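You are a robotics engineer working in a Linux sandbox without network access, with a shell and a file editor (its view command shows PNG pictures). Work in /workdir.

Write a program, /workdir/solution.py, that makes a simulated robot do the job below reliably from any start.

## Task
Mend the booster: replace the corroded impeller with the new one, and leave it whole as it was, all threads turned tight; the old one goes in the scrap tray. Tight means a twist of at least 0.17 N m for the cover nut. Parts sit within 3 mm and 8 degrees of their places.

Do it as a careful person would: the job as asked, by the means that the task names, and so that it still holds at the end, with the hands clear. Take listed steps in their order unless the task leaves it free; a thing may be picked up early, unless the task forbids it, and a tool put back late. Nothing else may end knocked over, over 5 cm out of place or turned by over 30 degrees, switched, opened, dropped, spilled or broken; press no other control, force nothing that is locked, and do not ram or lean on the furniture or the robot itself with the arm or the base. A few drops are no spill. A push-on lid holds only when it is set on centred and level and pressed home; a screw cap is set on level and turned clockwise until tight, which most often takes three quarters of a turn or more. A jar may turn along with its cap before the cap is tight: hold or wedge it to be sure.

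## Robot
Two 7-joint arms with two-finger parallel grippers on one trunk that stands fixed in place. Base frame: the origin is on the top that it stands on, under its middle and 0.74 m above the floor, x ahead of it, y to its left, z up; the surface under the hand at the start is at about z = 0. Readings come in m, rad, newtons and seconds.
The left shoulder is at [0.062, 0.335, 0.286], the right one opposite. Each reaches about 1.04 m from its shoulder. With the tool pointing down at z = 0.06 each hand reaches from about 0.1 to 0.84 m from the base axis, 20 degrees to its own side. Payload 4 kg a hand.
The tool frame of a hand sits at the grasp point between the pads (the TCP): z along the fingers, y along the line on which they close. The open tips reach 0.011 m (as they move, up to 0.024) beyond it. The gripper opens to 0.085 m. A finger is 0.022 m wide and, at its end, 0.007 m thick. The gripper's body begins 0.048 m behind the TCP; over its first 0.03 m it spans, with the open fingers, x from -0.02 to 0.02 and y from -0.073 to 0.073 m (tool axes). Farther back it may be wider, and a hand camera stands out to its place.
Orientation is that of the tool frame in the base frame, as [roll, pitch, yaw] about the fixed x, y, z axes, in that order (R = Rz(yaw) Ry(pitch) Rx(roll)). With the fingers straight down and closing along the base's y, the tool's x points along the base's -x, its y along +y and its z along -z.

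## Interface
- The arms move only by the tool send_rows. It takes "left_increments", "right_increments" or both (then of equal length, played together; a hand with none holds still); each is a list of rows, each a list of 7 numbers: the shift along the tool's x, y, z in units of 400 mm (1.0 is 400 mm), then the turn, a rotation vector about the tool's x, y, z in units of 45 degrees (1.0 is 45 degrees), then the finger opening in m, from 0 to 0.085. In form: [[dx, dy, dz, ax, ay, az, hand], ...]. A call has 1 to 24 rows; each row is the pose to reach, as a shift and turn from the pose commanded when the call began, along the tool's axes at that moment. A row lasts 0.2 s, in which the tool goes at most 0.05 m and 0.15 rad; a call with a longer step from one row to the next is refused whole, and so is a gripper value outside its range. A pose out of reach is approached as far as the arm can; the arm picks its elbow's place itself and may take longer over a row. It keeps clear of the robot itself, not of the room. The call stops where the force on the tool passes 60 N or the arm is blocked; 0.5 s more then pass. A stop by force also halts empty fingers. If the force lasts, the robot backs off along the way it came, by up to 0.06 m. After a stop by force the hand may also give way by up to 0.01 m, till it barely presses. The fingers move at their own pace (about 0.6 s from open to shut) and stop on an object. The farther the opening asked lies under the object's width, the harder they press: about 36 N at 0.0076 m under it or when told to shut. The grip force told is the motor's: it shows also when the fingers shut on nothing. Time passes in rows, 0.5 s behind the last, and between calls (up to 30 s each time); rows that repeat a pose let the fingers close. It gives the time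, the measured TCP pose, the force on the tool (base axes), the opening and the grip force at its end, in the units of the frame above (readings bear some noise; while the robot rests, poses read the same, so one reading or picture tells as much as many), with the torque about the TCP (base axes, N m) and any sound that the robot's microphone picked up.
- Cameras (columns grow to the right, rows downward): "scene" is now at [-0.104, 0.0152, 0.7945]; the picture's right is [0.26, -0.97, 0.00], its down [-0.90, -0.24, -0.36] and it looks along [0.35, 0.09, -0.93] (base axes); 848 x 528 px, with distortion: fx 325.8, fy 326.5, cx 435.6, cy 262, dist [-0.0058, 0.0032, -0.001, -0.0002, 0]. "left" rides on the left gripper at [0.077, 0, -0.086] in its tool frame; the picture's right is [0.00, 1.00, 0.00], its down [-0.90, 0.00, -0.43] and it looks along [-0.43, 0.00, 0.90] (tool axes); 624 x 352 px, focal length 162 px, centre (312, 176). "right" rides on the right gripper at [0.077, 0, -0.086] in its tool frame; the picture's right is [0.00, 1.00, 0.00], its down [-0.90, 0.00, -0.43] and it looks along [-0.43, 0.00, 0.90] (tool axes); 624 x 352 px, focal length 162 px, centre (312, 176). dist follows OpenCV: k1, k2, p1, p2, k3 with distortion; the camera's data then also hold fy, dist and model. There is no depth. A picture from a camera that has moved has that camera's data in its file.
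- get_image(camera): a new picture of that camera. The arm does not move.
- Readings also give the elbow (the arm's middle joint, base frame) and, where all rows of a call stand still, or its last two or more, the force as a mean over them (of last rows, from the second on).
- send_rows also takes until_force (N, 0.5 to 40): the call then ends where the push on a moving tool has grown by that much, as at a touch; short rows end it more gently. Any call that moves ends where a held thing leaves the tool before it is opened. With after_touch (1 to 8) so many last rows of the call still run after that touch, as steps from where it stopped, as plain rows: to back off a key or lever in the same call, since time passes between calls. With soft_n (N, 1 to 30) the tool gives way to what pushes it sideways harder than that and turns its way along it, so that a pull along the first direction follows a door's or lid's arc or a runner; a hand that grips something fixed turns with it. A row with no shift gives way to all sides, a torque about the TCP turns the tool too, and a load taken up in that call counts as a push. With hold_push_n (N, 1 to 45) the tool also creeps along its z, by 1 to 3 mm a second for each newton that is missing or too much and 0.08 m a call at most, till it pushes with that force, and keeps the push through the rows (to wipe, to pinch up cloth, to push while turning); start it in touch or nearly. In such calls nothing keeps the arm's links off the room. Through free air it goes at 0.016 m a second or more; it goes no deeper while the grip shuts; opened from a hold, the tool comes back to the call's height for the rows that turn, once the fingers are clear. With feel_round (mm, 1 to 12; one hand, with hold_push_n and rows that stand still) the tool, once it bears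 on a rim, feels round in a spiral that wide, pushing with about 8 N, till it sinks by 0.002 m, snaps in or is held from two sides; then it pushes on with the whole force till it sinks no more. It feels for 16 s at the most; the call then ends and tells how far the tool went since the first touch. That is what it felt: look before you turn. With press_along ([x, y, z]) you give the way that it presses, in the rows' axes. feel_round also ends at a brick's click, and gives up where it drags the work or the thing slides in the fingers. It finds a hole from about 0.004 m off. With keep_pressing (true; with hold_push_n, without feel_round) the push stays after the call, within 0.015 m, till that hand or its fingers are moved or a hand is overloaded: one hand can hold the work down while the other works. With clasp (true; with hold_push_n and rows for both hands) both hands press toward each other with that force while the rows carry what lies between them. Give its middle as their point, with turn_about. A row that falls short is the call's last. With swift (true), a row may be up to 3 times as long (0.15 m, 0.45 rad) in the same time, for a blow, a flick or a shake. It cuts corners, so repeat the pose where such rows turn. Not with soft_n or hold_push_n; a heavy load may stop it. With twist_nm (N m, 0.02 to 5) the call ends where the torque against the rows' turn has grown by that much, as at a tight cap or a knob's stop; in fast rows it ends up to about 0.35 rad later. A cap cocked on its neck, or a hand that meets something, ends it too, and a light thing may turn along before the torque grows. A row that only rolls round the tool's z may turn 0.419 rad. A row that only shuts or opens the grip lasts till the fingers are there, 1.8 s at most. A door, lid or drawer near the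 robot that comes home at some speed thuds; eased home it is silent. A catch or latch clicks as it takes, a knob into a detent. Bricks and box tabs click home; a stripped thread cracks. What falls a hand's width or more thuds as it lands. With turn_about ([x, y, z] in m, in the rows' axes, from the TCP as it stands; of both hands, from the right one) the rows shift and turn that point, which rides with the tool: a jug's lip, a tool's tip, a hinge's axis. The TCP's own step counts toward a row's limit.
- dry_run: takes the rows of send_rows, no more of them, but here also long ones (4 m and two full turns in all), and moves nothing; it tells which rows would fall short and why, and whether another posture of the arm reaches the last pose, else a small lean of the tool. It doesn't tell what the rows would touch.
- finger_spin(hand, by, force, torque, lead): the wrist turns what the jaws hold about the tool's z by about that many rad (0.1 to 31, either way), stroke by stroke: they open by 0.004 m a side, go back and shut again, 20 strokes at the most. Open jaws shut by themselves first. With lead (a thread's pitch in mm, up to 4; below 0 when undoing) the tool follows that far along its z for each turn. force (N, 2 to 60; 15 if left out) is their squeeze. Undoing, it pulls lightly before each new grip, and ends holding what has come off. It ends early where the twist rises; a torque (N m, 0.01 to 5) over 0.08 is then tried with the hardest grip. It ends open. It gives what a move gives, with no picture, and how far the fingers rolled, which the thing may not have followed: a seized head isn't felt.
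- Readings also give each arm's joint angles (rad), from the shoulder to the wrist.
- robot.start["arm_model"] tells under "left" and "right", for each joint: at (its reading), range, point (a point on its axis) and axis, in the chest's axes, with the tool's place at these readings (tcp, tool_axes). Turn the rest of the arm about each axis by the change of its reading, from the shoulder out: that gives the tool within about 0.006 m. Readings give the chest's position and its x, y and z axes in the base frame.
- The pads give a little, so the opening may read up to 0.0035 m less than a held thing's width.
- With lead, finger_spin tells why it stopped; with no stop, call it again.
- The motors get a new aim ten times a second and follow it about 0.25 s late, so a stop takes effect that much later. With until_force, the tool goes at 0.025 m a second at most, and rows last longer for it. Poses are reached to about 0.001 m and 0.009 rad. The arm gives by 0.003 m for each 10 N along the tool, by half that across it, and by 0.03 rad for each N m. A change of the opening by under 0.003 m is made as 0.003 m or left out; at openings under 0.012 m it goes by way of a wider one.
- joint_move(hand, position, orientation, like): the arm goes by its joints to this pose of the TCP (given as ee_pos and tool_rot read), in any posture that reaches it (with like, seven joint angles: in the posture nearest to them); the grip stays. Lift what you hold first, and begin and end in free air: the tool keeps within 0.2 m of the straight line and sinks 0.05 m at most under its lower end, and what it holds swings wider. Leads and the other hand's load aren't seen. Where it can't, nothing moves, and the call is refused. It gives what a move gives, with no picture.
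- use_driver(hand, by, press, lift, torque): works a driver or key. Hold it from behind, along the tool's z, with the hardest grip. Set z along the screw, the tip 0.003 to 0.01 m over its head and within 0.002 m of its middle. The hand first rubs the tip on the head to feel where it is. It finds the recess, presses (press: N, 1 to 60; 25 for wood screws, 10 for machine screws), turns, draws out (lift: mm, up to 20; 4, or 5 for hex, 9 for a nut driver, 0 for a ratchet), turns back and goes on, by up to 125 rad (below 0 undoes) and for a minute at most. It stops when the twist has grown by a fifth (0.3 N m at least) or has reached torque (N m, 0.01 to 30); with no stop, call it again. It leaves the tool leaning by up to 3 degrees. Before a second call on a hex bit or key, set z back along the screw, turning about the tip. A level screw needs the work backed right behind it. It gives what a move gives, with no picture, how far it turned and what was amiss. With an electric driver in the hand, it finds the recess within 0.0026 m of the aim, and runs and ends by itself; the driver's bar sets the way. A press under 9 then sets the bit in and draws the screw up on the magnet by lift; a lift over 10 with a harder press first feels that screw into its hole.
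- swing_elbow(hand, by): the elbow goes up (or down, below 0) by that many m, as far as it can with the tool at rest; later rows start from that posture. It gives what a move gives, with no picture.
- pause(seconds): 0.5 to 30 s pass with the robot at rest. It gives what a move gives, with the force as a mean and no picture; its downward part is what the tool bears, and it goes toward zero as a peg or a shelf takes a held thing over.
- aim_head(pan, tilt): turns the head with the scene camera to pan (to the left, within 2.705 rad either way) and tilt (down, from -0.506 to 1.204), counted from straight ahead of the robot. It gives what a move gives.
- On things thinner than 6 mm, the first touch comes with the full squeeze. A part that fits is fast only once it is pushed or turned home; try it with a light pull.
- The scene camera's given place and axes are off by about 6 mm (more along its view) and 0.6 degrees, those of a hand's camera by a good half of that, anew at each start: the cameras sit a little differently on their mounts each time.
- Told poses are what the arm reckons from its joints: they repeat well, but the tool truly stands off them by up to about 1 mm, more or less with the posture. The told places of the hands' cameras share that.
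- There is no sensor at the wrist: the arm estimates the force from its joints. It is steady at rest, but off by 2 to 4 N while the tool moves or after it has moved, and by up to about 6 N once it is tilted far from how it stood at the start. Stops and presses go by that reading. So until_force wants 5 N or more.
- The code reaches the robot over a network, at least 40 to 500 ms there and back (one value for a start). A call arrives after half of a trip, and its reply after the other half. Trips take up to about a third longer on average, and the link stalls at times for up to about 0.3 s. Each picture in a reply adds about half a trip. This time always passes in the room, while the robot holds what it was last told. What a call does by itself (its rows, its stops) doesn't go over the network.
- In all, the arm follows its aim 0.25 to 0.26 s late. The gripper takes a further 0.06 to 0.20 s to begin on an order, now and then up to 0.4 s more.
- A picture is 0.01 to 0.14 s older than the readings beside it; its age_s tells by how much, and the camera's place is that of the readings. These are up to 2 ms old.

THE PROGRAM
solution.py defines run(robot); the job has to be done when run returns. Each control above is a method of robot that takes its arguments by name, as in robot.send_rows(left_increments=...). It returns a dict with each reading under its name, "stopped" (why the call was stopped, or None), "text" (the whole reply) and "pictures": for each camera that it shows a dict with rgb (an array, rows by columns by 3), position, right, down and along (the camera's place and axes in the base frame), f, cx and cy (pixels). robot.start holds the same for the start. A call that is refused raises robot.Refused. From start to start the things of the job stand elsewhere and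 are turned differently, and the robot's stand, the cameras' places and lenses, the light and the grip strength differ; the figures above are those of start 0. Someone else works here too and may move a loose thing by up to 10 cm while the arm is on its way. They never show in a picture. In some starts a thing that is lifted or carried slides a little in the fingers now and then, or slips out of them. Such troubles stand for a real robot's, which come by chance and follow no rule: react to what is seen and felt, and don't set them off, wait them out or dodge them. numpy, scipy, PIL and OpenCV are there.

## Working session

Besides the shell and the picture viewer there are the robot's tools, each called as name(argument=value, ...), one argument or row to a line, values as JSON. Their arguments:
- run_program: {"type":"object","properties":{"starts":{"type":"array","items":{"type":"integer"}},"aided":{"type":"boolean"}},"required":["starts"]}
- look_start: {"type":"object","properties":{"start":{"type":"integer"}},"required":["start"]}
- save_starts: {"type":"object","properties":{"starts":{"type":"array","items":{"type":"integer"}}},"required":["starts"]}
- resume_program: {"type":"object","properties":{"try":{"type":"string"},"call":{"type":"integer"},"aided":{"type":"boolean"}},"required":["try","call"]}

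Start 0 reads:
clock: 0.0
left_ee_pos: [0.4521, 0.084, 0.3362]
left_tool_rot: [-3.141, 0.0, 3.141]
left_contact_force: [0.0, 0.0, 0.0]
left_wrist_torque: [0.0, 0.0, 0.0]
left_grip_width: 0.0851
left_grasp_force: 0.1
left_joint angles: [0.325, 0.391, -0.363, 1.302, 0.136, 1.473, 2.466]
left_elbow: [0.212, 0.285, 0.6759]
right_ee_pos: [0.3236, -0.3265, 0.4005]
right_tool_rot: [-3.142, 0.0, -3.141]
right_contact_force: [0.0, 0.0, 0.0]
right_wrist_torque: [0.0, 0.0, 0.0]
right_grip_width: 0.0851
right_grasp_force: 0.1
right_joint angles: [1.789, -0.592, 0.951, 1.693, 0.483, 1.792, 2.328]
right_elbow: [0.1179, -0.5532, 0.6379]
chest position: [-0.0001, 0.0001, 0.2857]
chest axes: [[1.0, -0.0002, 0.0], [0.0002, 1.0, 0.0], [0.0, 0.0, 1.0]]
head pan, tilt: [0.264, 1.201]
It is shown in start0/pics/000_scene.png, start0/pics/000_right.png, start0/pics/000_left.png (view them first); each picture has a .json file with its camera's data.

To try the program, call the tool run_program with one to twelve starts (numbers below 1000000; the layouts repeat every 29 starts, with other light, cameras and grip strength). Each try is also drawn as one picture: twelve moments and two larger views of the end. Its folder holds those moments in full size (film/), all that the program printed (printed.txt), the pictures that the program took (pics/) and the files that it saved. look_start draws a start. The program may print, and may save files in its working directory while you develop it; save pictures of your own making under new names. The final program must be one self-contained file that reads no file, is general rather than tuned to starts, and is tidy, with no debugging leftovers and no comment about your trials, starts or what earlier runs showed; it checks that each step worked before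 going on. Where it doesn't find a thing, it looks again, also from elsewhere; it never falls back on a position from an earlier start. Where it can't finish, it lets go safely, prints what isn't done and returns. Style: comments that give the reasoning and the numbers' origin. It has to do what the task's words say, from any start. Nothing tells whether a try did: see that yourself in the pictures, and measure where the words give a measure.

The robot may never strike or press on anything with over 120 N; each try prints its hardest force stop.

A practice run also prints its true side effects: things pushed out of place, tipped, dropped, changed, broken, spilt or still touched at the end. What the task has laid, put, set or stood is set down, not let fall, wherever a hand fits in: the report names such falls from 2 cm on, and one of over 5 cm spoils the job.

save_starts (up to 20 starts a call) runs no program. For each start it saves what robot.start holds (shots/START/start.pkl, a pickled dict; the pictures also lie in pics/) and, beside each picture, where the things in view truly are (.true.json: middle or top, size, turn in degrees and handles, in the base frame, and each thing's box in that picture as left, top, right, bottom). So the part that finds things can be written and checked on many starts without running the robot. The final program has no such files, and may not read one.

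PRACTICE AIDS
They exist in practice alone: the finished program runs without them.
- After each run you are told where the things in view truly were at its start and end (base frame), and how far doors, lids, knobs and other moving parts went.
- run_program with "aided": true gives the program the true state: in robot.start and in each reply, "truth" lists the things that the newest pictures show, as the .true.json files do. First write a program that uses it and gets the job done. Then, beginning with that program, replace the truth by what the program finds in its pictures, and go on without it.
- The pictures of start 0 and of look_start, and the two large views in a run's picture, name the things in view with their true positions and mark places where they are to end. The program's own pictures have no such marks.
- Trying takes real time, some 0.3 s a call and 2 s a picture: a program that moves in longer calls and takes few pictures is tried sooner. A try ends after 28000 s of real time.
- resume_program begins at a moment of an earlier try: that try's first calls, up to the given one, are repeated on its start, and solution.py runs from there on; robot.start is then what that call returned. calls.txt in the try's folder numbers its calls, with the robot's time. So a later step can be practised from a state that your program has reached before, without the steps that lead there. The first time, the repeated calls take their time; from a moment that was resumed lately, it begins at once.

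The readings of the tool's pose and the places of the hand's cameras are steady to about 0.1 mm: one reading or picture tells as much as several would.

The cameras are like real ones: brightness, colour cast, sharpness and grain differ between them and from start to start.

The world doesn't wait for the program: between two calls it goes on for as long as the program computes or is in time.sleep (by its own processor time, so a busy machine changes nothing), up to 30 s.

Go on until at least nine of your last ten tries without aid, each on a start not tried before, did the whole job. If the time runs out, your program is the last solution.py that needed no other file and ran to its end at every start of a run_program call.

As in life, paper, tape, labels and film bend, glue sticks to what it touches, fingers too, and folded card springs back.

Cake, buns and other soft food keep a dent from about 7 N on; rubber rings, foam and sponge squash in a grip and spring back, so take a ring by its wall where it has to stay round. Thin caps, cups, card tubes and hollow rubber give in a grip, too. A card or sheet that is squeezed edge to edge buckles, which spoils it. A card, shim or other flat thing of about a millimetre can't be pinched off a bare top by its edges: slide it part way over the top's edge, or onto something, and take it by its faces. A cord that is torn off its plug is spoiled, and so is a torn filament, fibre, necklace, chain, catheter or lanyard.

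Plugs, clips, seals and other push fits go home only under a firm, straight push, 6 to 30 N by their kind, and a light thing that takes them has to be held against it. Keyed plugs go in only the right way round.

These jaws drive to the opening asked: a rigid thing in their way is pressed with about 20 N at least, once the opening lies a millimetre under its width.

```bash
cd /workdir; ls -laR . | head -50; cat start0/pics/*.json; nproc; free -g; python3 -V; pip list 2>/dev/null
```

```text
.:
total 16
drwxr-xr-x  4 agent agent 4096 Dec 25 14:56 .
drwxr-xr-x 22 root  root  4096 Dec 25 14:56 ..
drwxr-xr-x  2 agent agent 4096 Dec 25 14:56 pics
drwxr-xr-x  3 agent agent 4096 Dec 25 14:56 start0

./pics:
total 8
drwxr-xr-x 2 agent agent 4096 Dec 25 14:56 .
drwxr-xr-x 4 agent agent 4096 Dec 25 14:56 ..

./start0:
total 12
drwxr-xr-x 3 agent agent 4096 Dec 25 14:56 .
drwxr-xr-x 4 agent agent 4096 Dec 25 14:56 ..
drwxr-xr-x 2 agent agent 4096 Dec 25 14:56 pics

./start0/pics:
total 1396
drwxr-xr-x 2 agent agent   4096 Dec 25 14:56 .
drwxr-xr-x 3 agent agent   4096 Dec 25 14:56 ..
-rw-r--r-- 1 agent agent    197 Jan  1  1970 000_left.json
-rw-r--r-- 1 agent agent 373651 Jan  1  1970 000_left.png
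-rw-r--r-- 1 agent agent    187 Jan  1  1970 000_right.json
-rw-r--r-- 1 agent agent 311650 Jan  1  1970 000_right.png
-rw-r--r-- 1 agent agent    275 Jan  1  1970 000_scene.json
-rw-r--r-- 1 agent agent 714980 Jan  1  1970 000_scene.png
{"position": [0.3752, 0.0832, 0.4227], "right": [-0.0001, 1.0, -0.0002], "down": [0.9032, 0.0001, 0.4293], "along": [0.4293, -0.0001, -0.9032], "f": 161.6, "cx": 312.0, "cy": 176.0, "age_s": 0.023}{"position": [0.2469, -0.3265, 0.4866], "right": [0.0, 1.0, 0.0001], "down": [0.9028, -0.0001, 0.43], "along": [0.43, -0.0, -0.9028], "f": 161.6, "cx": 312.0, "cy": 176.0, "age_s": 0.026}{"position": [-0.104, 0.0152, 0.7945], "right": [0.2607, -0.9654, 0.0], "down": [-0.8998, -0.243, -0.3624], "along": [0.3498, 0.0945, -0.932], "f": 325.8, "cx": 435.6, "cy": 262.0, "fy": 326.5, "dist": [-0.0058, 0.0032, -0.001, -0.0002, 0], "model": "radial", "age_s": 0.033}2
               total        used        free      shared  buff/cache   available
Mem:               3           0           3           0           0           3
Swap:              0           0           0
Python 3.13.15
```

View /workdir/start0/pics/000_scene.png

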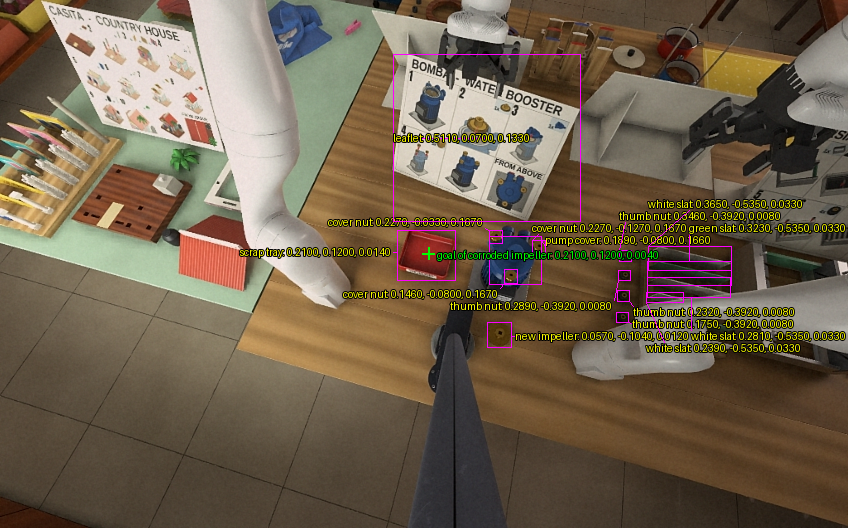

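View /workdir/start0/pics/000_left.png

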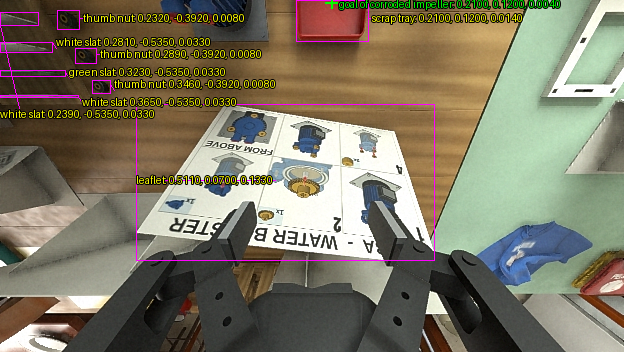

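View /workdir/start0/pics/000_right.png

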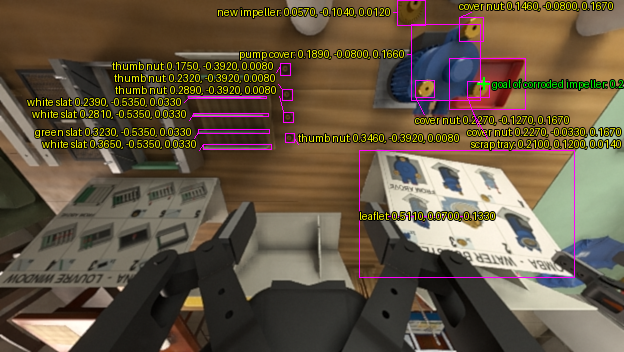

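save_starts(
  starts=[0,1,2,3,4,5,6,7,8,9,10,11,12,13,14,15,16,17,18,19],
)

```text
shots/0: start.pkl, pics/000_scene.true.json, pics/000_right.true.json, pics/000_left.true.json
shots/1: start.pkl, pics/000_scene.true.json, pics/000_right.true.json, pics/000_left.true.json
shots/2: start.pkl, pics/000_scene.true.json, pics/000_right.true.json, pics/000_left.true.json
shots/3: start.pkl, pics/000_scene.true.json, pics/000_right.true.json, pics/000_left.true.json
shots/4: start.pkl, pics/000_scene.true.json, pics/000_right.true.json, pics/000_left.true.json
shots/5: start.pkl, pics/000_scene.true.json, pics/000_right.true.json, pics/000_left.true.json
shots/6: start.pkl, pics/000_scene.true.json, pics/000_right.true.json, pics/000_left.true.json
shots/7: start.pkl, pics/000_scene.true.json, pics/000_right.true.json, pics/000_left.true.json
shots/8: start.pkl, pics/000_scene.true.json, pics/000_right.true.json, pics/000_left.true.json
shots/9: start.pkl, pics/000_scene.true.json, pics/000_right.true.json, pics/000_left.true.json
shots/10: start.pkl, pics/000_scene.true.json, pics/000_right.true.json, pics/000_left.true.json
shots/11: start.pkl, pics/000_scene.true.json, pics/000_right.true.json, pics/000_left.true.json
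shots/12: start.pkl, pics/000_scene.true.json, pics/000_right.true.json, pics/000_left.true.json
shots/13: start.pkl, pics/000_scene.true.json, pics/000_right.true.json, pics/000_left.true.json
shots/14: start.pkl, pics/000_scene.true.json, pics/000_right.true.json, pics/000_left.true.json
shots/15: start.pkl, pics/000_scene.true.json, pics/000_right.true.json, pics/000_left.true.json
shots/16: start.pkl, pics/000_scene.true.json, pics/000_right.true.json, pics/000_left.true.json
shots/17: start.pkl, pics/000_scene.true.json, pics/000_right.true.json, pics/000_left.true.json
shots/18: start.pkl, pics/000_scene.true.json, pics/000_right.true.json, pics/000_left.true.json
shots/19: start.pkl, pics/000_scene.true.json, pics/000_right.true.json, pics/000_left.true.json
```

save_starts(
  starts=[20,21,22,23,24,25,26,27,28],
)

```text
shots/20: start.pkl, pics/000_scene.true.json, pics/000_right.true.json, pics/000_left.true.json
shots/21: start.pkl, pics/000_scene.true.json, pics/000_right.true.json, pics/000_left.true.json
shots/22: start.pkl, pics/000_scene.true.json, pics/000_right.true.json, pics/000_left.true.json
shots/23: start.pkl, pics/000_scene.true.json, pics/000_right.true.json, pics/000_left.true.json
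shots/24: start.pkl, pics/000_scene.true.json, pics/000_right.true.json, pics/000_left.true.json
shots/25: start.pkl, pics/000_scene.true.json, pics/000_right.true.json, pics/000_left.true.json
shots/26: start.pkl, pics/000_scene.true.json, pics/000_right.true.json, pics/000_left.true.json
shots/27: start.pkl, pics/000_scene.true.json, pics/000_right.true.json, pics/000_left.true.json
shots/28: start.pkl, pics/000_scene.true.json, pics/000_right.true.json, pics/000_left.true.json
```

```bash
cd /workdir; ls -la shots/0 shots/0/pics; cat shots/0/pics/000_scene.true.json; echo; python3 -c "
import pickle
d=pickle.load(open('shots/0/start.pkl','rb'))
for k,v in d.items():
    if k=='pictures':
        for c,p in v.items(): print(c,{a:(b.shape if hasattr(b,'shape') and a=='rgb' else b) for a,b in p.items()})
    else: print(k,':',v)
"; python3 -c "import numpy,scipy,cv2,PIL;print(numpy.__version__,scipy.__version__,cv2.__version__,PIL.__version__)"; python3 -c "import matplotlib" ; python3 -c "import torch"; python3 -c "import sklearn"; which gcc g++ cc
```

```text
shots/0:
total 2616
drwxr-xr-x  3 agent agent    4096 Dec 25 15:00 .
drwxr-xr-x 31 agent agent    4096 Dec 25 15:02 ..
drwxr-xr-x  2 agent agent    4096 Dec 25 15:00 pics
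-rw-r--r--  1 agent agent 2665985 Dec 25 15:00 start.pkl

shots/0/pics:
total 1396
drwxr-xr-x 2 agent agent   4096 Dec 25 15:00 .
drwxr-xr-x 3 agent agent   4096 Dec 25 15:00 ..
-rw-r--r-- 1 agent agent    197 Jan  1  1970 000_left.json
-rw-r--r-- 1 agent agent 373912 Jan  1  1970 000_left.png
-rw-r--r-- 1 agent agent   2474 Jan  1  1970 000_left.true.json
-rw-r--r-- 1 agent agent    187 Jan  1  1970 000_right.json
-rw-r--r-- 1 agent agent 294188 Jan  1  1970 000_right.png
-rw-r--r-- 1 agent agent   2666 Jan  1  1970 000_right.true.json
-rw-r--r-- 1 agent agent    275 Jan  1  1970 000_scene.json
-rw-r--r-- 1 agent agent 724707 Jan  1  1970 000_scene.png
-rw-r--r-- 1 agent agent   2681 Jan  1  1970 000_scene.true.json
{"time_s": 0.0, "things": [{"name": "new impeller", "centre": [0.057, -0.104, 0.012], "size": [0.058, 0.058, 0.023], "yaw": 173.0, "tilt": 0, "foot_top_z": [0.0, 0.023], "box": [487, 322, 511, 347]}, {"name": "pump cover", "centre": [0.189, -0.08, 0.166], "size": [0.118, 0.111, 0.031], "yaw": -90.0, "tilt": 0, "foot_top_z": [0.15, 0.181], "box": [489, 236, 541, 284]}, {"name": "cover nut", "centre": [0.227, -0.127, 0.167], "size": [0.025, 0.025, 0.018], "yaw": -90.0, "tilt": 0, "foot_top_z": [0.158, 0.176], "box": [532, 240, 545, 254]}, {"name": "cover nut", "centre": [0.227, -0.033, 0.167], "size": [0.025, 0.025, 0.018], "yaw": -90.0, "tilt": 0, "foot_top_z": [0.158, 0.176], "box": [489, 230, 502, 243]}, {"name": "cover nut", "centre": [0.146, -0.08, 0.167], "size": [0.025, 0.025, 0.018], "yaw": -90.0, "tilt": 0, "foot_top_z": [0.158, 0.176], "box": [504, 269, 517, 283]}, {"name": "booster scrap", "top": [0.21, 0.12, 0.004], "size": [0.124, 0.104], "yaw": -90.0}, {"name": "leaflet", "centre": [0.511, 0.07, 0.133], "size": [0.42, 0.193, 0.265], "yaw": -99.0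, "tilt": 0, "foot_top_z": [0.0, 0.265], "box": [393, 54, 580, 221]}, {"name": "thumb nut", "centre": [0.346, -0.392, 0.008], "size": [0.025, 0.025, 0.016], "yaw": -90.0, "tilt": 0, "foot_top_z": [0.0, 0.016], "box": [619, 250, 631, 261]}, {"name": "thumb nut", "centre": [0.289, -0.392, 0.008], "size": [0.025, 0.025, 0.016], "yaw": -90.0, "tilt": 0, "foot_top_z": [0.0, 0.016], "box": [618, 270, 630, 280]}, {"name": "thumb nut", "centre": [0.232, -0.392, 0.008], "size": [0.025, 0.025, 0.016], "yaw": -90.0, "tilt": 0, "foot_top_z": [0.0, 0.016], "box": [617, 290, 629, 301]}, {"name": "scrap tray", "centre": [0.21, 0.12, 0.014], "size": [0.13, 0.11, 0.028], "yaw": -90.0, "tilt": 0, "foot_top_z": [0.0, 0.028], "box": [397, 230, 455, 280]}, {"name": "green slat", "centre": [0.323, -0.535, 0.033], "size": [0.174, 0.003, 0.056], "yaw": -90.0, "tilt": 0, "foot_top_z": [0.005, 0.061], "box": [647, 261, 731, 285]}, {"name": "thumb nut", "centre": [0.175, -0.392, 0.008], "size": [0.025, 0.025, 0.016], "yaw": -90.0, "tilt": 0, "foot_top_z": [0.0, 0.016], "box": [616, 312, 628, 322]}, {"name": "white slat", "centre": [0.365, -0.535, 0.033], "size": [0.174, 0.003, 0.056], "yaw": -90.0, "tilt": 0, "foot_top_z": [0.005, 0.061], "box": [648, 246, 731, 270]}, {"name": "white slat", "centre": [0.281, -0.535, 0.033], "size": [0.174, 0.003, 0.056], "yaw": -90.0, "tilt": 0, "foot_top_z": [0.005, 0.061], "box": [647, 277, 730, 297]}, {"name": "white slat", "centre": [0.239, -0.535, 0.033], "size": [0.174, 0.003, 0.056], "yaw": -90.0, "tilt": 0, "foot_top_z": [0.005, 0.061], "box": [646, 292, 683, 302]}]}
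stopped : None
text : clock: 0.0
left_ee_pos: [0.4521, 0.084, 0.3362]
left_tool_rot: [-3.141, 0.0, 3.141]
left_contact_force: [0.0, 0.0, 0.0]
left_wrist_torque: [0.0, 0.0, 0.0]
left_grip_width: 0.0851
left_grasp_force: 0.1
left_joint angles: [0.325, 0.391, -0.363, 1.302, 0.136, 1.473, 2.466]
left_elbow: [0.212, 0.285, 0.6759]
right_ee_pos: [0.3236, -0.3265, 0.4005]
right_tool_rot: [-3.142, 0.0, -3.141]
right_contact_force: [0.0, 0.0, 0.0]
right_wrist_torque: [0.0, 0.0, 0.0]
right_grip_width: 0.0851
right_grasp_force: 0.1
right_joint angles: [1.789, -0.592, 0.951, 1.693, 0.483, 1.792, 2.328]
right_elbow: [0.1179, -0.5532, 0.6379]
chest position: [-0.0001, 0.0001, 0.2857]
chest axes: [[1.0, -0.0002, 0.0], [0.0002, 1.0, 0.0], [0.0, 0.0, 1.0]]
head pan, tilt: [0.264, 1.201]
clock : 0.0
left_ee_pos : [0.4521, 0.084, 0.3362]
left_tool_rot : [-3.141, 0.0, 3.141]
left_contact_force : [0.0, 0.0, 0.0]
left_wrist_torque : [0.0, 0.0, 0.0]
left_grip_width : 0.0851
left_grasp_force : 0.1
left_joint angles : [0.325, 0.391, -0.363, 1.302, 0.136, 1.473, 2.466]
left_elbow : [0.212, 0.285, 0.6759]
right_ee_pos : [0.3236, -0.3265, 0.4005]
right_tool_rot : [-3.142, 0.0, -3.141]
right_contact_force : [0.0, 0.0, 0.0]
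right_wrist_torque : [0.0, 0.0, 0.0]
right_grip_width : 0.0851
right_grasp_force : 0.1
right_joint angles : [1.789, -0.592, 0.951, 1.693, 0.483, 1.792, 2.328]
right_elbow : [0.1179, -0.5532, 0.6379]
chest position : [-0.0001, 0.0001, 0.2857]
chest axes : [[1.0, -0.0002, 0.0], [0.0002, 1.0, 0.0], [0.0, 0.0, 1.0]]
head pan, tilt : [0.264, 1.201]
scene {'position': array([-0.104 ,  0.0152,  0.7945]), 'right': array([ 0.2607, -0.9654,  0.    ]), 'down': array([-0.8998, -0.243 , -0.3624]), 'along': array([ 0.3498,  0.0945, -0.932 ]), 'f': 325.8, 'cx': 435.6, 'cy': 262.0, 'fy': 326.5, 'dist': array([-0.0058,  0.0032, -0.001 , -0.0002,  0.    ]), 'model': 'radial', 'age_s': 0.033, 'rgb': (528, 848, 3)}
right {'position': array([ 0.2469, -0.3265,  0.4866]), 'right': array([0.e+00, 1.e+00, 1.e-04]), 'down': array([ 9.028e-01, -1.000e-04,  4.300e-01]), 'along': array([ 0.43  , -0.    , -0.9028]), 'f': 161.6, 'cx': 312.0, 'cy': 176.0, 'age_s': 0.026, 'rgb': (352, 624, 3)}
left {'position': array([0.3752, 0.0832, 0.4227]), 'right': array([-1.e-04,  1.e+00, -2.e-04]), 'down': array([9.032e-01, 1.000e-04, 4.293e-01]), 'along': array([ 4.293e-01, -1.000e-04, -9.032e-01]), 'f': 161.6, 'cx': 312.0, 'cy': 176.0, 'age_s': 0.023, 'rgb': (352, 624, 3)}
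arm_model : {'left': {'at': [0.32515, 0.39148, -0.36216, 1.30167, 0.13614, 1.47253, 2.46615], 'range': [[-3.05433, 3.05433], [-2.19911, 2.19911], [-3.05433, 3.05433], [0.03491, 2.53073], [-3.05433, 3.05433], [-2.04204, 2.04204], [-3.05433, 3.05433]], 'point': [[0.06, 0.33, -0.1283], [0.0617, 0.3351, 0.0], [0.1398, 0.3155, 0.1945], [0.212, 0.2849, 0.3898], [0.37, 0.1502, 0.3702], [0.4522, 0.0841, 0.3598], [0.452, 0.084, 0.1923]], 'axis': [[0.0, 0.0, -1.0], [0.3194, 0.9476, 0.0], [0.3616, -0.1219, 0.9243], [0.609, 0.7815, -0.1352], [0.7766, -0.6222, -0.0982], [0.6253, 0.7804, -0.0001], [-0.0002, 0.0, -1.0]], 'slides': [False, False, False, False, False, False, False], 'tcp': [0.452, 0.084, 0.0503], 'tool_axes': [[-1.0, 0.0001, 0.0002], [0.0001, 1.0, 0.0], [-0.0002, 0.0, -1.0]]}, 'right': {'at': [1.78879, -0.59132, 0.95086, 1.69349, 0.48398, 1.79193, 2.32827], 'range': [[-3.05433, 3.05433], [-2.19911, 2.19911], [-3.05433, 3.05433], [0.03491, 2.53073], [-3.05433, 3.05433], [-2.04204, 2.04204], [-3.05433, 3.05433]], 'point': [[0.06, -0.33, -0.1283], [0.0652, -0.3288, 0.0], [0.0968, -0.4419, 0.1747], [0.1177, -0.553, 0.3523], [0.2528, -0.4019, 0.401], [0.3237, -0.3267, 0.4242], [0.3237, -0.3266, 0.2568]], 'axis': [[0.0, 0.0, 1.0], [-0.9763, -0.2163, 0.0], [-0.1206, 0.5442, -0.8303], [-0.7134, 0.5341, 0.4537], [-0.6704, -0.7087, -0.2198], [-0.7264, 0.6872, -0.0002], [-0.0004, -0.0002, 1.0]], 'slides': [False, False, False, False, False, False, False], 'tcp': [0.3237, -0.3265, 0.1147], 'tool_axes': [[-1.0, 0.0001, -0.0004], [0.0001, 1.0, 0.0002], [0.0004, 0.0002, -1.0]]}}
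2.3.5 1.16.1 4.12.0 12.3.0Traceback (most recent call last):
  File "<string>", line 1, in <module>
    import matplotlib
ModuleNotFoundError: No module named 'matplotlib'
Traceback (most recent call last):
  File "<string>", line 1, in <module>
    import torch
ModuleNotFoundError: No module named 'torch'
Traceback (most recent call last):
  File "<string>", line 1, in <module>
    import sklearn
ModuleNotFoundError: No module named 'sklearn'
which: no gcc in (/usr/local/sbin:/usr/local/bin:/usr/sbin:/usr/bin:/sbin:/bin)
which: no g++ in (/usr/local/sbin:/usr/local/bin:/usr/sbin:/usr/bin:/sbin:/bin)
which: no cc in (/usr/local/sbin:/usr/local/bin:/usr/sbin:/usr/bin:/sbin:/bin)
```

```bash
cd /workdir; cat > truth_tab.py <<'E'
import json,pickle,numpy as np
for s in range(29):
    th={}
    for c in ['scene','left','right']:
        for t in json.load(open(f'shots/{s}/pics/000_{c}.true.json'))['things']:
            th[(t['name'],tuple(t.get('centre',t.get('top'))))]=t
    d=pickle.load(open(f'shots/{s}/start.pkl','rb'))
    print('==',s,'L',d['left_ee_pos'],'R',d['right_ee_pos'],'head',d['head pan, tilt'],'chest',d['chest position'], 'cam',d['pictures']['scene']['position'])
    oth=set()
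    for (n,c),t in sorted(th.items()):
        if n in('new impeller','pump cover','cover nut','scrap tray','leaflet','corroded impeller'):
            print('   ',n,c,t['size'],t['yaw'],t.get('foot_top_z'))
        else: oth.add(n)
    print('    others',oth)
E
python3 truth_tab.py
```

```text
== 0 L [0.4521, 0.084, 0.3362] R [0.3236, -0.3265, 0.4005] head [0.264, 1.201] chest [-0.0001, 0.0001, 0.2857] cam [-0.104   0.0152  0.7945]
    cover nut (0.146, -0.08, 0.167) [0.025, 0.025, 0.018] -90.0 [0.158, 0.176]
    cover nut (0.227, -0.127, 0.167) [0.025, 0.025, 0.018] -90.0 [0.158, 0.176]
    cover nut (0.227, -0.033, 0.167) [0.025, 0.025, 0.018] -90.0 [0.158, 0.176]
    leaflet (0.511, 0.07, 0.133) [0.42, 0.193, 0.265] -99.0 [0.0, 0.265]
    new impeller (0.057, -0.104, 0.012) [0.058, 0.058, 0.023] 173.0 [0.0, 0.023]
    pump cover (0.189, -0.08, 0.166) [0.118, 0.111, 0.031] -90.0 [0.15, 0.181]
    scrap tray (0.21, 0.12, 0.014) [0.13, 0.11, 0.028] -90.0 [0.0, 0.028]
    others {'booster scrap', 'white slat', 'green slat', 'thumb nut'}
== 1 L [0.4542, 0.0749, 0.4026] R [0.2974, -0.2296, 0.4459] head [0.262, 1.199] chest [0.0001, -0.0002, 0.2858] cam [-0.1039  0.0151  0.7946]
    cover nut (0.196, -0.08, 0.167) [0.025, 0.025, 0.018] -90.0 [0.158, 0.176]
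    cover nut (0.277, -0.127, 0.167) [0.025, 0.025, 0.018] -90.0 [0.158, 0.176]
    cover nut (0.277, -0.033, 0.167) [0.025, 0.025, 0.018] -90.0 [0.158, 0.176]
    leaflet (0.524, 0.064, 0.133) [0.42, 0.193, 0.265] -83.0 [0.0, 0.265]
    new impeller (0.167, -0.202, 0.012) [0.058, 0.058, 0.023] -44.0 [0.0, 0.023]
    pump cover (0.239, -0.08, 0.166) [0.118, 0.111, 0.031] -90.0 [0.15, 0.181]
    scrap tray (0.26, 0.12, 0.014) [0.13, 0.11, 0.028] -90.0 [0.0, 0.028]
    others {'booster scrap'}
== 2 L [0.3583, 0.1158, 0.3697] R [0.3403, -0.1603, 0.4113] head [-0.154, 1.124] chest [0.0002, -0.0002, 0.2858] cam [-0.0968 -0.0098  0.7992]
    cover nut (0.196, -0.03, 0.167) [0.025, 0.025, 0.018] -90.0 [0.158, 0.176]
    cover nut (0.277, -0.077, 0.167) [0.025, 0.025, 0.018] -90.0 [0.158, 0.176]
    cover nut (0.277, 0.017, 0.167) [0.025, 0.025, 0.018] -90.0 [0.158, 0.176]
    leaflet (0.485, 0.202, 0.133) [0.42, 0.193, 0.265] -96.0 [0.0, 0.265]
    new impeller (0.309, -0.196, 0.012) [0.058, 0.058, 0.023] -3.0 [0.0, 0.023]
    pump cover (0.239, -0.03, 0.166) [0.118, 0.111, 0.031] -90.0 [0.15, 0.181]
    scrap tray (0.26, 0.17, 0.014) [0.13, 0.11, 0.028] -90.0 [0.0, 0.028]
    others {'booster scrap', 'thumb nut'}
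== 3 L [0.3602, 0.1085, 0.3789] R [0.4074, -0.2117, 0.3567] head [-0.267, 1.141] chest [0.0001, -0.0001, 0.2859] cam [-0.0996 -0.0166  0.798 ]
    cover nut (0.196, -0.03, 0.167) [0.025, 0.025, 0.018] -90.0 [0.158, 0.176]
    cover nut (0.277, -0.077, 0.167) [0.025, 0.025, 0.018] -90.0 [0.158, 0.176]
    cover nut (0.277, 0.017, 0.167) [0.025, 0.025, 0.018] -90.0 [0.158, 0.176]
    leaflet (0.489, 0.126, 0.133) [0.42, 0.193, 0.265] -101.0 [0.0, 0.265]
    new impeller (0.269, -0.274, 0.012) [0.058, 0.058, 0.023] -157.0 [0.0, 0.023]
    pump cover (0.239, -0.03, 0.166) [0.118, 0.111, 0.031] -90.0 [0.15, 0.181]
    scrap tray (0.26, 0.17, 0.014) [0.13, 0.11, 0.028] -90.0 [0.0, 0.028]
    others {'booster scrap', 'white slat', 'green slat', 'thumb nut'}
== 4 L [0.3591, 0.1139, 0.3822] R [0.3237, -0.1917, 0.4439] head [-0.166, 1.124] chest [-0.0001, 0.0001, 0.2857] cam [-0.097  -0.0104  0.7991]
    cover nut (0.196, -0.03, 0.167) [0.025, 0.025, 0.018] -90.0 [0.158, 0.176]
    cover nut (0.277, -0.077, 0.167) [0.025, 0.025, 0.018] -90.0 [0.158, 0.176]
    cover nut (0.277, 0.017, 0.167) [0.025, 0.025, 0.018] -90.0 [0.158, 0.176]
    leaflet (0.511, 0.146, 0.133) [0.42, 0.193, 0.265] -77.0 [0.0, 0.265]
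    new impeller (0.245, -0.198, 0.012) [0.058, 0.058, 0.023] 1.0 [0.0, 0.023]
    pump cover (0.239, -0.03, 0.166) [0.118, 0.111, 0.031] -90.0 [0.15, 0.181]
    scrap tray (0.256, 0.113, 0.014) [0.13, 0.11, 0.028] -175.0 [0.0, 0.028]
    others {'booster scrap'}
== 5 L [0.4596, -0.0158, 0.3806] R [0.3743, -0.5274, 0.385] head [-0.225, 1.089] chest [-0.0, 0.0, 0.2858] cam [-0.0951 -0.0148  0.8014]
    cover nut (0.096, -0.08, 0.167) [0.025, 0.025, 0.018] -90.0 [0.158, 0.176]
    cover nut (0.177, -0.127, 0.167) [0.025, 0.025, 0.018] -90.0 [0.158, 0.176]
    cover nut (0.177, -0.033, 0.167) [0.025, 0.025, 0.018] -90.0 [0.158, 0.176]
    leaflet (0.434, 0.038, 0.133) [0.42, 0.193, 0.265] -70.0 [0.0, 0.265]
    new impeller (0.11, -0.239, 0.012) [0.058, 0.058, 0.023] 98.0 [0.0, 0.023]
    pump cover (0.139, -0.08, 0.166) [0.118, 0.111, 0.031] -90.0 [0.15, 0.181]
    others {'booster scrap', 'thumb nut', 'green slat', 'slat board', 'white slat'}
== 6 L [0.4582, 0.0334, 0.4342] R [0.4557, -0.4828, 0.3823] head [0.307, 1.201] chest [-0.0001, 0.0001, 0.2859] cam [-0.1047  0.0175  0.7945]
    cover nut (0.146, -0.08, 0.167) [0.025, 0.025, 0.018] -90.0 [0.158, 0.176]
    cover nut (0.227, -0.127, 0.167) [0.025, 0.025, 0.018] -90.0 [0.158, 0.176]
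    cover nut (0.227, -0.033, 0.167) [0.025, 0.025, 0.018] -90.0 [0.158, 0.176]
    leaflet (0.396, 0.036, 0.133) [0.42, 0.193, 0.265] -94.0 [0.0, 0.265]
    leaflet (0.726, -0.425, 0.133) [0.42, 0.193, 0.265] 90.0 [0.0, 0.265]
    new impeller (0.003, -0.126, 0.012) [0.058, 0.058, 0.023] 123.0 [0.0, 0.023]
    pump cover (0.189, -0.08, 0.166) [0.118, 0.111, 0.031] -90.0 [0.15, 0.181]
    others {'booster scrap', 'thumb nut', 'green slat', 'slat board', 'white slat'}
== 7 L [0.36, 0.109, 0.3759] R [0.3289, -0.1838, 0.4298] head [0.084, 1.098] chest [0.0001, -0.0002, 0.2858] cam [-0.0943  0.0055  0.8008]
    cover nut (0.196, -0.03, 0.167) [0.025, 0.025, 0.018] -90.0 [0.158, 0.176]
    cover nut (0.277, -0.077, 0.167) [0.025, 0.025, 0.018] -90.0 [0.158, 0.176]
    cover nut (0.277, 0.017, 0.167) [0.025, 0.025, 0.018] -90.0 [0.158, 0.176]
    leaflet (0.482, 0.28, 0.133) [0.42, 0.193, 0.265] -86.0 [0.0, 0.265]
    new impeller (0.298, -0.208, 0.012) [0.058, 0.058, 0.023] 95.0 [0.0, 0.023]
    pump cover (0.239, -0.03, 0.166) [0.118, 0.111, 0.031] -90.0 [0.15, 0.181]
    scrap tray (0.274, 0.115, 0.014) [0.13, 0.11, 0.028] 3.0 [0.0, 0.028]
    others {'booster scrap', 'thumb nut'}
== 8 L [0.4596, -0.018, 0.4071] R [0.3671, -0.5014, 0.3632] head [-0.176, 1.155] chest [0.0002, -0.0001, 0.2858] cam [-0.0994 -0.0108  0.7972]
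    cover nut (0.196, -0.13, 0.167) [0.025, 0.025, 0.018] -90.0 [0.158, 0.176]
    cover nut (0.277, -0.177, 0.167) [0.025, 0.025, 0.018] -90.0 [0.158, 0.176]
    cover nut (0.277, -0.083, 0.167) [0.025, 0.025, 0.018] -90.0 [0.158, 0.176]
    leaflet (0.562, 0.074, 0.133) [0.42, 0.193, 0.265] -91.0 [0.0, 0.265]
    new impeller (0.09, -0.181, 0.012) [0.058, 0.058, 0.023] 21.0 [0.0, 0.023]
    pump cover (0.239, -0.13, 0.166) [0.118, 0.111, 0.031] -90.0 [0.15, 0.181]
    others {'booster scrap', 'thumb nut', 'green slat', 'slat board', 'white slat'}
== 9 L [0.4585, 0.032, 0.3746] R [0.4221, -0.4701, 0.3579] head [-0.482, 0.998] chest [-0.0002, 0.0, 0.2858] cam [-0.0954 -0.0338  0.8078]
    cover nut (0.196, -0.13, 0.167) [0.025, 0.025, 0.018] -90.0 [0.158, 0.176]
    cover nut (0.277, -0.177, 0.167) [0.025, 0.025, 0.018] -90.0 [0.158, 0.176]
    cover nut (0.277, -0.083, 0.167) [0.025, 0.025, 0.018] -90.0 [0.158, 0.176]
    leaflet (0.493, 0.124, 0.133) [0.42, 0.193, 0.265] -89.0 [0.0, 0.265]
    new impeller (0.472, -0.195, 0.012) [0.058, 0.058, 0.023] -130.0 [0.0, 0.023]
    pump cover (0.239, -0.13, 0.166) [0.118, 0.111, 0.031] -90.0 [0.15, 0.181]
    others {'booster scrap', 'thumb nut', 'green slat', 'slat board', 'white slat'}
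== 10 L [0.4342, 0.1527, 0.336] R [0.3878, -0.247, 0.3826] head [-0.084, 1.079] chest [0.0002, -0.0, 0.2856] cam [-0.093  -0.0056  0.8021]
    cover nut (0.196, -0.03, 0.167) [0.025, 0.025, 0.018] -90.0 [0.158, 0.176]
    cover nut (0.277, -0.077, 0.167) [0.025, 0.025, 0.018] -90.0 [0.158, 0.176]
    cover nut (0.277, 0.017, 0.167) [0.025, 0.025, 0.018] -90.0 [0.158, 0.176]
    leaflet (0.464, 0.202, 0.133) [0.42, 0.193, 0.265] -100.0 [0.0, 0.265]
    new impeller (0.432, -0.153, 0.012) [0.058, 0.058, 0.023] 108.0 [0.0, 0.023]
    pump cover (0.239, -0.03, 0.166) [0.118, 0.111, 0.031] -90.0 [0.15, 0.181]
    scrap tray (0.26, 0.17, 0.014) [0.13, 0.11, 0.028] -90.0 [0.0, 0.028]
    others {'booster scrap', 'white slat', 'green slat', 'thumb nut'}
== 11 L [0.3591, 0.1128, 0.3938] R [0.3461, -0.147, 0.4106] head [0.019, 1.07] chest [0.0, -0.0, 0.2858] cam [-0.0921  0.0014  0.8027]
    cover nut (0.196, -0.03, 0.167) [0.025, 0.025, 0.018] -90.0 [0.158, 0.176]
    cover nut (0.277, -0.077, 0.167) [0.025, 0.025, 0.018] -90.0 [0.158, 0.176]
    cover nut (0.277, 0.017, 0.167) [0.025, 0.025, 0.018] -90.0 [0.158, 0.176]
    leaflet (0.442, 0.221, 0.133) [0.42, 0.193, 0.265] -88.0 [0.0, 0.265]
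    new impeller (0.391, -0.173, 0.012) [0.058, 0.058, 0.023] -16.0 [0.0, 0.023]
    pump cover (0.239, -0.03, 0.166) [0.118, 0.111, 0.031] -90.0 [0.15, 0.181]
    scrap tray (0.26, 0.17, 0.014) [0.13, 0.11, 0.028] -90.0 [0.0, 0.028]
    others {'booster scrap', 'thumb nut'}
== 12 L [0.3598, 0.1107, 0.3764] R [0.346, -0.1476, 0.4074] head [0.548, 1.183] chest [-0.0001, -0.0001, 0.2859] cam [-0.1093  0.031   0.7955]
    cover nut (0.196, -0.03, 0.167) [0.025, 0.025, 0.018] -90.0 [0.158, 0.176]
    cover nut (0.277, -0.077, 0.167) [0.025, 0.025, 0.018] -90.0 [0.158, 0.176]
    cover nut (0.277, 0.017, 0.167) [0.025, 0.025, 0.018] -90.0 [0.158, 0.176]
    leaflet (0.522, 0.24, 0.133) [0.42, 0.193, 0.265] -104.0 [0.0, 0.265]
    new impeller (0.122, -0.147, 0.012) [0.058, 0.058, 0.023] 91.0 [0.0, 0.023]
    pump cover (0.239, -0.03, 0.166) [0.118, 0.111, 0.031] -90.0 [0.15, 0.181]
    scrap tray (0.26, 0.17, 0.014) [0.13, 0.11, 0.028] -90.0 [0.0, 0.028]
    others {'booster scrap', 'thumb nut'}
== 13 L [0.455, 0.0663, 0.3866] R [0.2974, -0.2304, 0.457] head [-0.028, 1.152] chest [0.0001, -0.0001, 0.2859] cam [-0.0982 -0.0017  0.7974]
    cover nut (0.146, -0.08, 0.167) [0.025, 0.025, 0.018] -90.0 [0.158, 0.176]
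    cover nut (0.227, -0.127, 0.167) [0.025, 0.025, 0.018] -90.0 [0.158, 0.176]
    cover nut (0.227, -0.033, 0.167) [0.025, 0.025, 0.018] -90.0 [0.158, 0.176]
    leaflet (0.488, 0.171, 0.133) [0.42, 0.193, 0.265] -92.0 [0.0, 0.265]
    new impeller (0.23, -0.215, 0.012) [0.058, 0.058, 0.023] -46.0 [0.0, 0.023]
    pump cover (0.189, -0.08, 0.166) [0.118, 0.111, 0.031] -90.0 [0.15, 0.181]
    others {'booster scrap'}
== 14 L [0.3759, 0.0209, 0.4663] R [0.2886, -0.2416, 0.4367] head [-0.349, 1.0] chest [0.0001, -0.0, 0.2857] cam [-0.0916 -0.0249  0.8076]
    cover nut (0.146, -0.08, 0.167) [0.025, 0.025, 0.018] -90.0 [0.158, 0.176]
    cover nut (0.227, -0.127, 0.167) [0.025, 0.025, 0.018] -90.0 [0.158, 0.176]
    cover nut (0.227, -0.033, 0.167) [0.025, 0.025, 0.018] -90.0 [0.158, 0.176]
    leaflet (0.483, 0.171, 0.133) [0.42, 0.193, 0.265] -75.0 [0.0, 0.265]
    new impeller (0.144, -0.218, 0.012) [0.058, 0.058, 0.023] 107.0 [0.0, 0.023]
    pump cover (0.189, -0.08, 0.166) [0.118, 0.111, 0.031] -90.0 [0.15, 0.181]
    others {'booster scrap'}
== 15 L [0.458, 0.0439, 0.3775] R [0.3701, -0.2733, 0.3953] head [-0.492, 1.201] chest [-0.0, 0.0001, 0.2856] cam [-0.1089 -0.0274  0.7945]
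    cover nut (0.146, -0.08, 0.167) [0.025, 0.025, 0.018] -90.0 [0.158, 0.176]
    cover nut (0.227, -0.127, 0.167) [0.025, 0.025, 0.018] -90.0 [0.158, 0.176]
    cover nut (0.227, -0.033, 0.167) [0.025, 0.025, 0.018] -90.0 [0.158, 0.176]
    leaflet (0.559, 0.065, 0.133) [0.42, 0.193, 0.265] -89.0 [0.0, 0.265]
    new impeller (0.039, -0.104, 0.012) [0.058, 0.058, 0.023] 117.0 [0.0, 0.023]
    pump cover (0.189, -0.08, 0.166) [0.118, 0.111, 0.031] -90.0 [0.15, 0.181]
    others {'booster scrap', 'white slat', 'thumb nut'}
== 16 L [0.3706, 0.065, 0.4058] R [0.315, -0.206, 0.4342] head [0.0, 1.126] chest [-0.0001, 0.0, 0.2857] cam [-9.62e-02  1.00e-04  7.99e-01]
    cover nut (0.196, -0.08, 0.167) [0.025, 0.025, 0.018] -90.0 [0.158, 0.176]
    cover nut (0.277, -0.127, 0.167) [0.025, 0.025, 0.018] -90.0 [0.158, 0.176]
    cover nut (0.277, -0.033, 0.167) [0.025, 0.025, 0.018] -90.0 [0.158, 0.176]
    leaflet (0.453, 0.098, 0.133) [0.42, 0.193, 0.265] -88.0 [0.0, 0.265]
    new impeller (0.136, -0.012, 0.012) [0.058, 0.058, 0.023] 132.0 [0.0, 0.023]
    pump cover (0.239, -0.08, 0.166) [0.118, 0.111, 0.031] -90.0 [0.15, 0.181]
    scrap tray (0.26, 0.12, 0.014) [0.13, 0.11, 0.028] -90.0 [0.0, 0.028]
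    others {'booster scrap'}
== 17 L [0.443, 0.1235, 0.3363] R [0.3301, -0.1808, 0.4284] head [0.311, 1.175] chest [0.0, 0.0001, 0.2859] cam [-0.1028  0.0184  0.796 ]
    cover nut (0.196, -0.03, 0.167) [0.025, 0.025, 0.018] -90.0 [0.158, 0.176]
    cover nut (0.277, -0.077, 0.167) [0.025, 0.025, 0.018] -90.0 [0.158, 0.176]
    cover nut (0.277, 0.017, 0.167) [0.025, 0.025, 0.018] -90.0 [0.158, 0.176]
    leaflet (0.51, 0.19, 0.133) [0.42, 0.193, 0.265] -90.0 [0.0, 0.265]
    new impeller (0.09, -0.13, 0.012) [0.058, 0.058, 0.023] -62.0 [0.0, 0.023]
    pump cover (0.239, -0.03, 0.166) [0.118, 0.111, 0.031] -90.0 [0.15, 0.181]
    scrap tray (0.26, 0.17, 0.014) [0.13, 0.11, 0.028] -90.0 [0.0, 0.028]
    others {'booster scrap', 'thumb nut'}
== 18 L [0.3534, 0.1279, 0.4457] R [0.3229, -0.1931, 0.4272] head [-0.079, 1.1] chest [-0.0, -0.0001, 0.2859] cam [-0.0944 -0.0052  0.8007]
    cover nut (0.196, -0.03, 0.167) [0.025, 0.025, 0.018] -90.0 [0.158, 0.176]
    cover nut (0.277, -0.077, 0.167) [0.025, 0.025, 0.018] -90.0 [0.158, 0.176]
    cover nut (0.277, 0.017, 0.167) [0.025, 0.025, 0.018] -90.0 [0.158, 0.176]
    leaflet (0.511, 0.19, 0.133) [0.42, 0.193, 0.265] -87.0 [0.0, 0.265]
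    new impeller (0.209, -0.158, 0.012) [0.058, 0.058, 0.023] 76.0 [0.0, 0.023]
    pump cover (0.239, -0.03, 0.166) [0.118, 0.111, 0.031] -90.0 [0.15, 0.181]
    scrap tray (0.262, 0.105, 0.014) [0.13, 0.11, 0.028] 180.0 [0.0, 0.028]
    others {'booster scrap', 'thumb nut'}
== 19 L [0.3628, 0.0995, 0.4231] R [0.315, -0.2069, 0.4098] head [-0.024, 1.159] chest [-0.0002, 0.0, 0.2858] cam [-0.0987 -0.0015  0.797 ]
    cover nut (0.196, -0.08, 0.167) [0.025, 0.025, 0.018] -90.0 [0.158, 0.176]
    cover nut (0.277, -0.127, 0.167) [0.025, 0.025, 0.018] -90.0 [0.158, 0.176]
    cover nut (0.277, -0.033, 0.167) [0.025, 0.025, 0.018] -90.0 [0.158, 0.176]
    leaflet (0.573, 0.046, 0.133) [0.42, 0.193, 0.265] -88.0 [0.0, 0.265]
    new impeller (0.123, -0.068, 0.012) [0.058, 0.058, 0.023] -81.0 [0.0, 0.023]
    pump cover (0.239, -0.08, 0.166) [0.118, 0.111, 0.031] -90.0 [0.15, 0.181]
    scrap tray (0.26, 0.12, 0.014) [0.13, 0.11, 0.028] -90.0 [0.0, 0.028]
    others {'booster scrap', 'thumb nut'}
== 20 L [0.3333, 0.1739, 0.4487] R [0.3574, -0.1164, 0.3616] head [0.278, 1.026] chest [0.0002, 0.0001, 0.2859] cam [-0.0918  0.0194  0.8057]
    cover nut (0.196, -0.03, 0.167) [0.025, 0.025, 0.018] -90.0 [0.158, 0.176]
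    cover nut (0.277, -0.077, 0.167) [0.025, 0.025, 0.018] -90.0 [0.158, 0.176]
    cover nut (0.277, 0.017, 0.167) [0.025, 0.025, 0.018] -90.0 [0.158, 0.176]
    leaflet (0.475, 0.177, 0.133) [0.42, 0.193, 0.265] -97.0 [0.0, 0.265]
    new impeller (0.127, -0.006, 0.012) [0.058, 0.058, 0.023] -10.0 [0.0, 0.023]
    pump cover (0.239, -0.03, 0.166) [0.118, 0.111, 0.031] -90.0 [0.15, 0.181]
    scrap tray (0.26, 0.17, 0.014) [0.13, 0.11, 0.028] -90.0 [0.0, 0.028]
    others {'booster scrap', 'thumb nut'}
== 21 L [0.1724, 0.6608, 0.3586] R [0.3714, 0.059, 0.3365] head [1.405, 1.051] chest [0.0001, -0.0001, 0.2858] cam [-0.1486  0.0684  0.804 ]
    cover nut (0.196, 0.57, 0.167) [0.025, 0.025, 0.018] -90.0 [0.158, 0.176]
    cover nut (0.277, 0.523, 0.167) [0.025, 0.025, 0.018] -90.0 [0.158, 0.176]
    cover nut (0.277, 0.617, 0.167) [0.025, 0.025, 0.018] -90.0 [0.158, 0.176]
    new impeller (0.214, 0.366, 0.012) [0.058, 0.058, 0.023] 13.0 [0.0, 0.023]
    pump cover (0.239, 0.57, 0.166) [0.118, 0.111, 0.031] -90.0 [0.15, 0.181]
    scrap tray (0.26, 0.77, 0.014) [0.13, 0.11, 0.028] -90.0 [0.0, 0.028]
    others {'booster scrap', 'thumb nut', 'green slat', 'slat board', 'white slat'}
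== 22 L [0.3644, 0.0939, 0.3772] R [0.3259, -0.1868, 0.411] head [0.206, 1.134] chest [0.0, 0.0004, 0.2859] cam [-0.0982  0.013   0.7985]
    cover nut (0.196, -0.03, 0.167) [0.025, 0.025, 0.018] -90.0 [0.158, 0.176]
    cover nut (0.277, -0.077, 0.167) [0.025, 0.025, 0.018] -90.0 [0.158, 0.176]
    cover nut (0.277, 0.017, 0.167) [0.025, 0.025, 0.018] -90.0 [0.158, 0.176]
    leaflet (0.563, 0.099, 0.133) [0.42, 0.193, 0.265] -93.0 [0.0, 0.265]
    new impeller (0.261, -0.188, 0.012) [0.058, 0.058, 0.023] 101.0 [0.0, 0.023]
    pump cover (0.239, -0.03, 0.166) [0.118, 0.111, 0.031] -90.0 [0.15, 0.181]
    scrap tray (0.26, 0.17, 0.014) [0.13, 0.11, 0.028] -90.0 [0.0, 0.028]
    others {'booster scrap', 'thumb nut'}
== 23 L [0.4399, 0.1339, 0.3363] R [0.3337, -0.1739, 0.426] head [0.037, 1.089] chest [0.0, 0.0, 0.2858] cam [-0.0935  0.0025  0.8014]
    cover nut (0.196, -0.03, 0.167) [0.025, 0.025, 0.018] -90.0 [0.158, 0.176]
    cover nut (0.277, -0.077, 0.167) [0.025, 0.025, 0.018] -90.0 [0.158, 0.176]
    cover nut (0.277, 0.017, 0.167) [0.025, 0.025, 0.018] -90.0 [0.158, 0.176]
    leaflet (0.565, 0.169, 0.133) [0.42, 0.193, 0.265] -73.0 [0.0, 0.265]
    new impeller (0.411, -0.147, 0.012) [0.058, 0.058, 0.023] -164.0 [0.0, 0.023]
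    pump cover (0.239, -0.03, 0.166) [0.118, 0.111, 0.031] -90.0 [0.15, 0.181]
    scrap tray (0.26, 0.17, 0.014) [0.13, 0.11, 0.028] -90.0 [0.0, 0.028]
    others {'booster scrap', 'thumb nut'}
== 24 L [0.3627, 0.1002, 0.3883] R [0.3976, -0.2301, 0.3734] head [-0.007, 1.107] chest [-0.0, -0.0001, 0.2858] cam [-9.480e-02 -4.000e-04  8.003e-01]
    cover nut (0.196, -0.03, 0.167) [0.025, 0.025, 0.018] -90.0 [0.158, 0.176]
    cover nut (0.277, -0.077, 0.167) [0.025, 0.025, 0.018] -90.0 [0.158, 0.176]
    cover nut (0.277, 0.017, 0.167) [0.025, 0.025, 0.018] -90.0 [0.158, 0.176]
    leaflet (0.458, 0.242, 0.133) [0.42, 0.193, 0.265] -94.0 [0.0, 0.265]
    new impeller (0.354, -0.148, 0.012) [0.058, 0.058, 0.023] -95.0 [0.0, 0.023]
    pump cover (0.239, -0.03, 0.166) [0.118, 0.111, 0.031] -90.0 [0.15, 0.181]
    scrap tray (0.26, 0.17, 0.014) [0.13, 0.11, 0.028] -90.0 [0.0, 0.028]
    others {'booster scrap', 'white slat', 'green slat', 'thumb nut'}
== 25 L [0.3576, 0.1182, 0.3679] R [0.3488, -0.1414, 0.3844] head [0.195, 1.201] chest [0.0001, -0.0002, 0.2859] cam [-0.1031  0.0113  0.7945]
    cover nut (0.196, -0.03, 0.167) [0.025, 0.025, 0.018] -90.0 [0.158, 0.176]
    cover nut (0.277, -0.077, 0.167) [0.025, 0.025, 0.018] -90.0 [0.158, 0.176]
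    cover nut (0.277, 0.017, 0.167) [0.025, 0.025, 0.018] -90.0 [0.158, 0.176]
    leaflet (0.432, 0.253, 0.133) [0.42, 0.193, 0.265] -89.0 [0.0, 0.265]
    new impeller (0.043, -0.1, 0.012) [0.058, 0.058, 0.023] -175.0 [0.0, 0.023]
    pump cover (0.239, -0.03, 0.166) [0.118, 0.111, 0.031] -90.0 [0.15, 0.181]
    scrap tray (0.26, 0.17, 0.014) [0.13, 0.11, 0.028] -90.0 [0.0, 0.028]
    others {'booster scrap', 'thumb nut'}
== 26 L [0.3612, 0.1058, 0.3891] R [0.4205, -0.1865, 0.3846] head [0.079, 1.082] chest [-0.0, -0.0, 0.2857] cam [-0.0931  0.0052  0.8019]
    cover nut (0.196, -0.03, 0.167) [0.025, 0.025, 0.018] -90.0 [0.158, 0.176]
    cover nut (0.277, -0.077, 0.167) [0.025, 0.025, 0.018] -90.0 [0.158, 0.176]
    cover nut (0.277, 0.017, 0.167) [0.025, 0.025, 0.018] -90.0 [0.158, 0.176]
    leaflet (0.487, 0.207, 0.133) [0.42, 0.193, 0.265] -86.0 [0.0, 0.265]
    new impeller (0.256, -0.169, 0.012) [0.058, 0.058, 0.023] -18.0 [0.0, 0.023]
    pump cover (0.239, -0.03, 0.166) [0.118, 0.111, 0.031] -90.0 [0.15, 0.181]
    scrap tray (0.26, 0.17, 0.014) [0.13, 0.11, 0.028] -90.0 [0.0, 0.028]
    others {'booster scrap', 'thumb nut'}
== 27 L [0.362, 0.1036, 0.4499] R [0.4002, -0.2267, 0.3861] head [-0.272, 1.037] chest [-0.0001, -0.0001, 0.2857] cam [-0.0922 -0.0188  0.805 ]
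    cover nut (0.196, -0.03, 0.167) [0.025, 0.025, 0.018] -90.0 [0.158, 0.176]
    cover nut (0.277, -0.077, 0.167) [0.025, 0.025, 0.018] -90.0 [0.158, 0.176]
    cover nut (0.277, 0.017, 0.167) [0.025, 0.025, 0.018] -90.0 [0.158, 0.176]
    leaflet (0.483, 0.135, 0.133) [0.42, 0.193, 0.265] -86.0 [0.0, 0.265]
    new impeller (0.107, -0.209, 0.012) [0.058, 0.058, 0.023] -164.0 [0.0, 0.023]
    pump cover (0.239, -0.03, 0.166) [0.118, 0.111, 0.031] -90.0 [0.15, 0.181]
    others {'booster scrap', 'white slat', 'green slat', 'thumb nut'}
== 28 L [0.4597, 0.0073, 0.4118] R [0.3298, -0.4316, 0.4513] head [-0.253, 1.072] chest [0.0001, 0.0002, 0.2858] cam [-0.0942 -0.0169  0.8027]
    cover nut (0.196, -0.13, 0.167) [0.025, 0.025, 0.018] -90.0 [0.158, 0.176]
    cover nut (0.277, -0.177, 0.167) [0.025, 0.025, 0.018] -90.0 [0.158, 0.176]
    cover nut (0.277, -0.083, 0.167) [0.025, 0.025, 0.018] -90.0 [0.158, 0.176]
    leaflet (0.511, 0.109, 0.133) [0.42, 0.193, 0.265] -110.0 [0.0, 0.265]
    new impeller (0.246, -0.26, 0.012) [0.058, 0.058, 0.023] -48.0 [0.0, 0.023]
    pump cover (0.239, -0.13, 0.166) [0.118, 0.111, 0.031] -90.0 [0.15, 0.181]
    others {'booster scrap', 'white slat', 'green slat', 'thumb nut'}
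```

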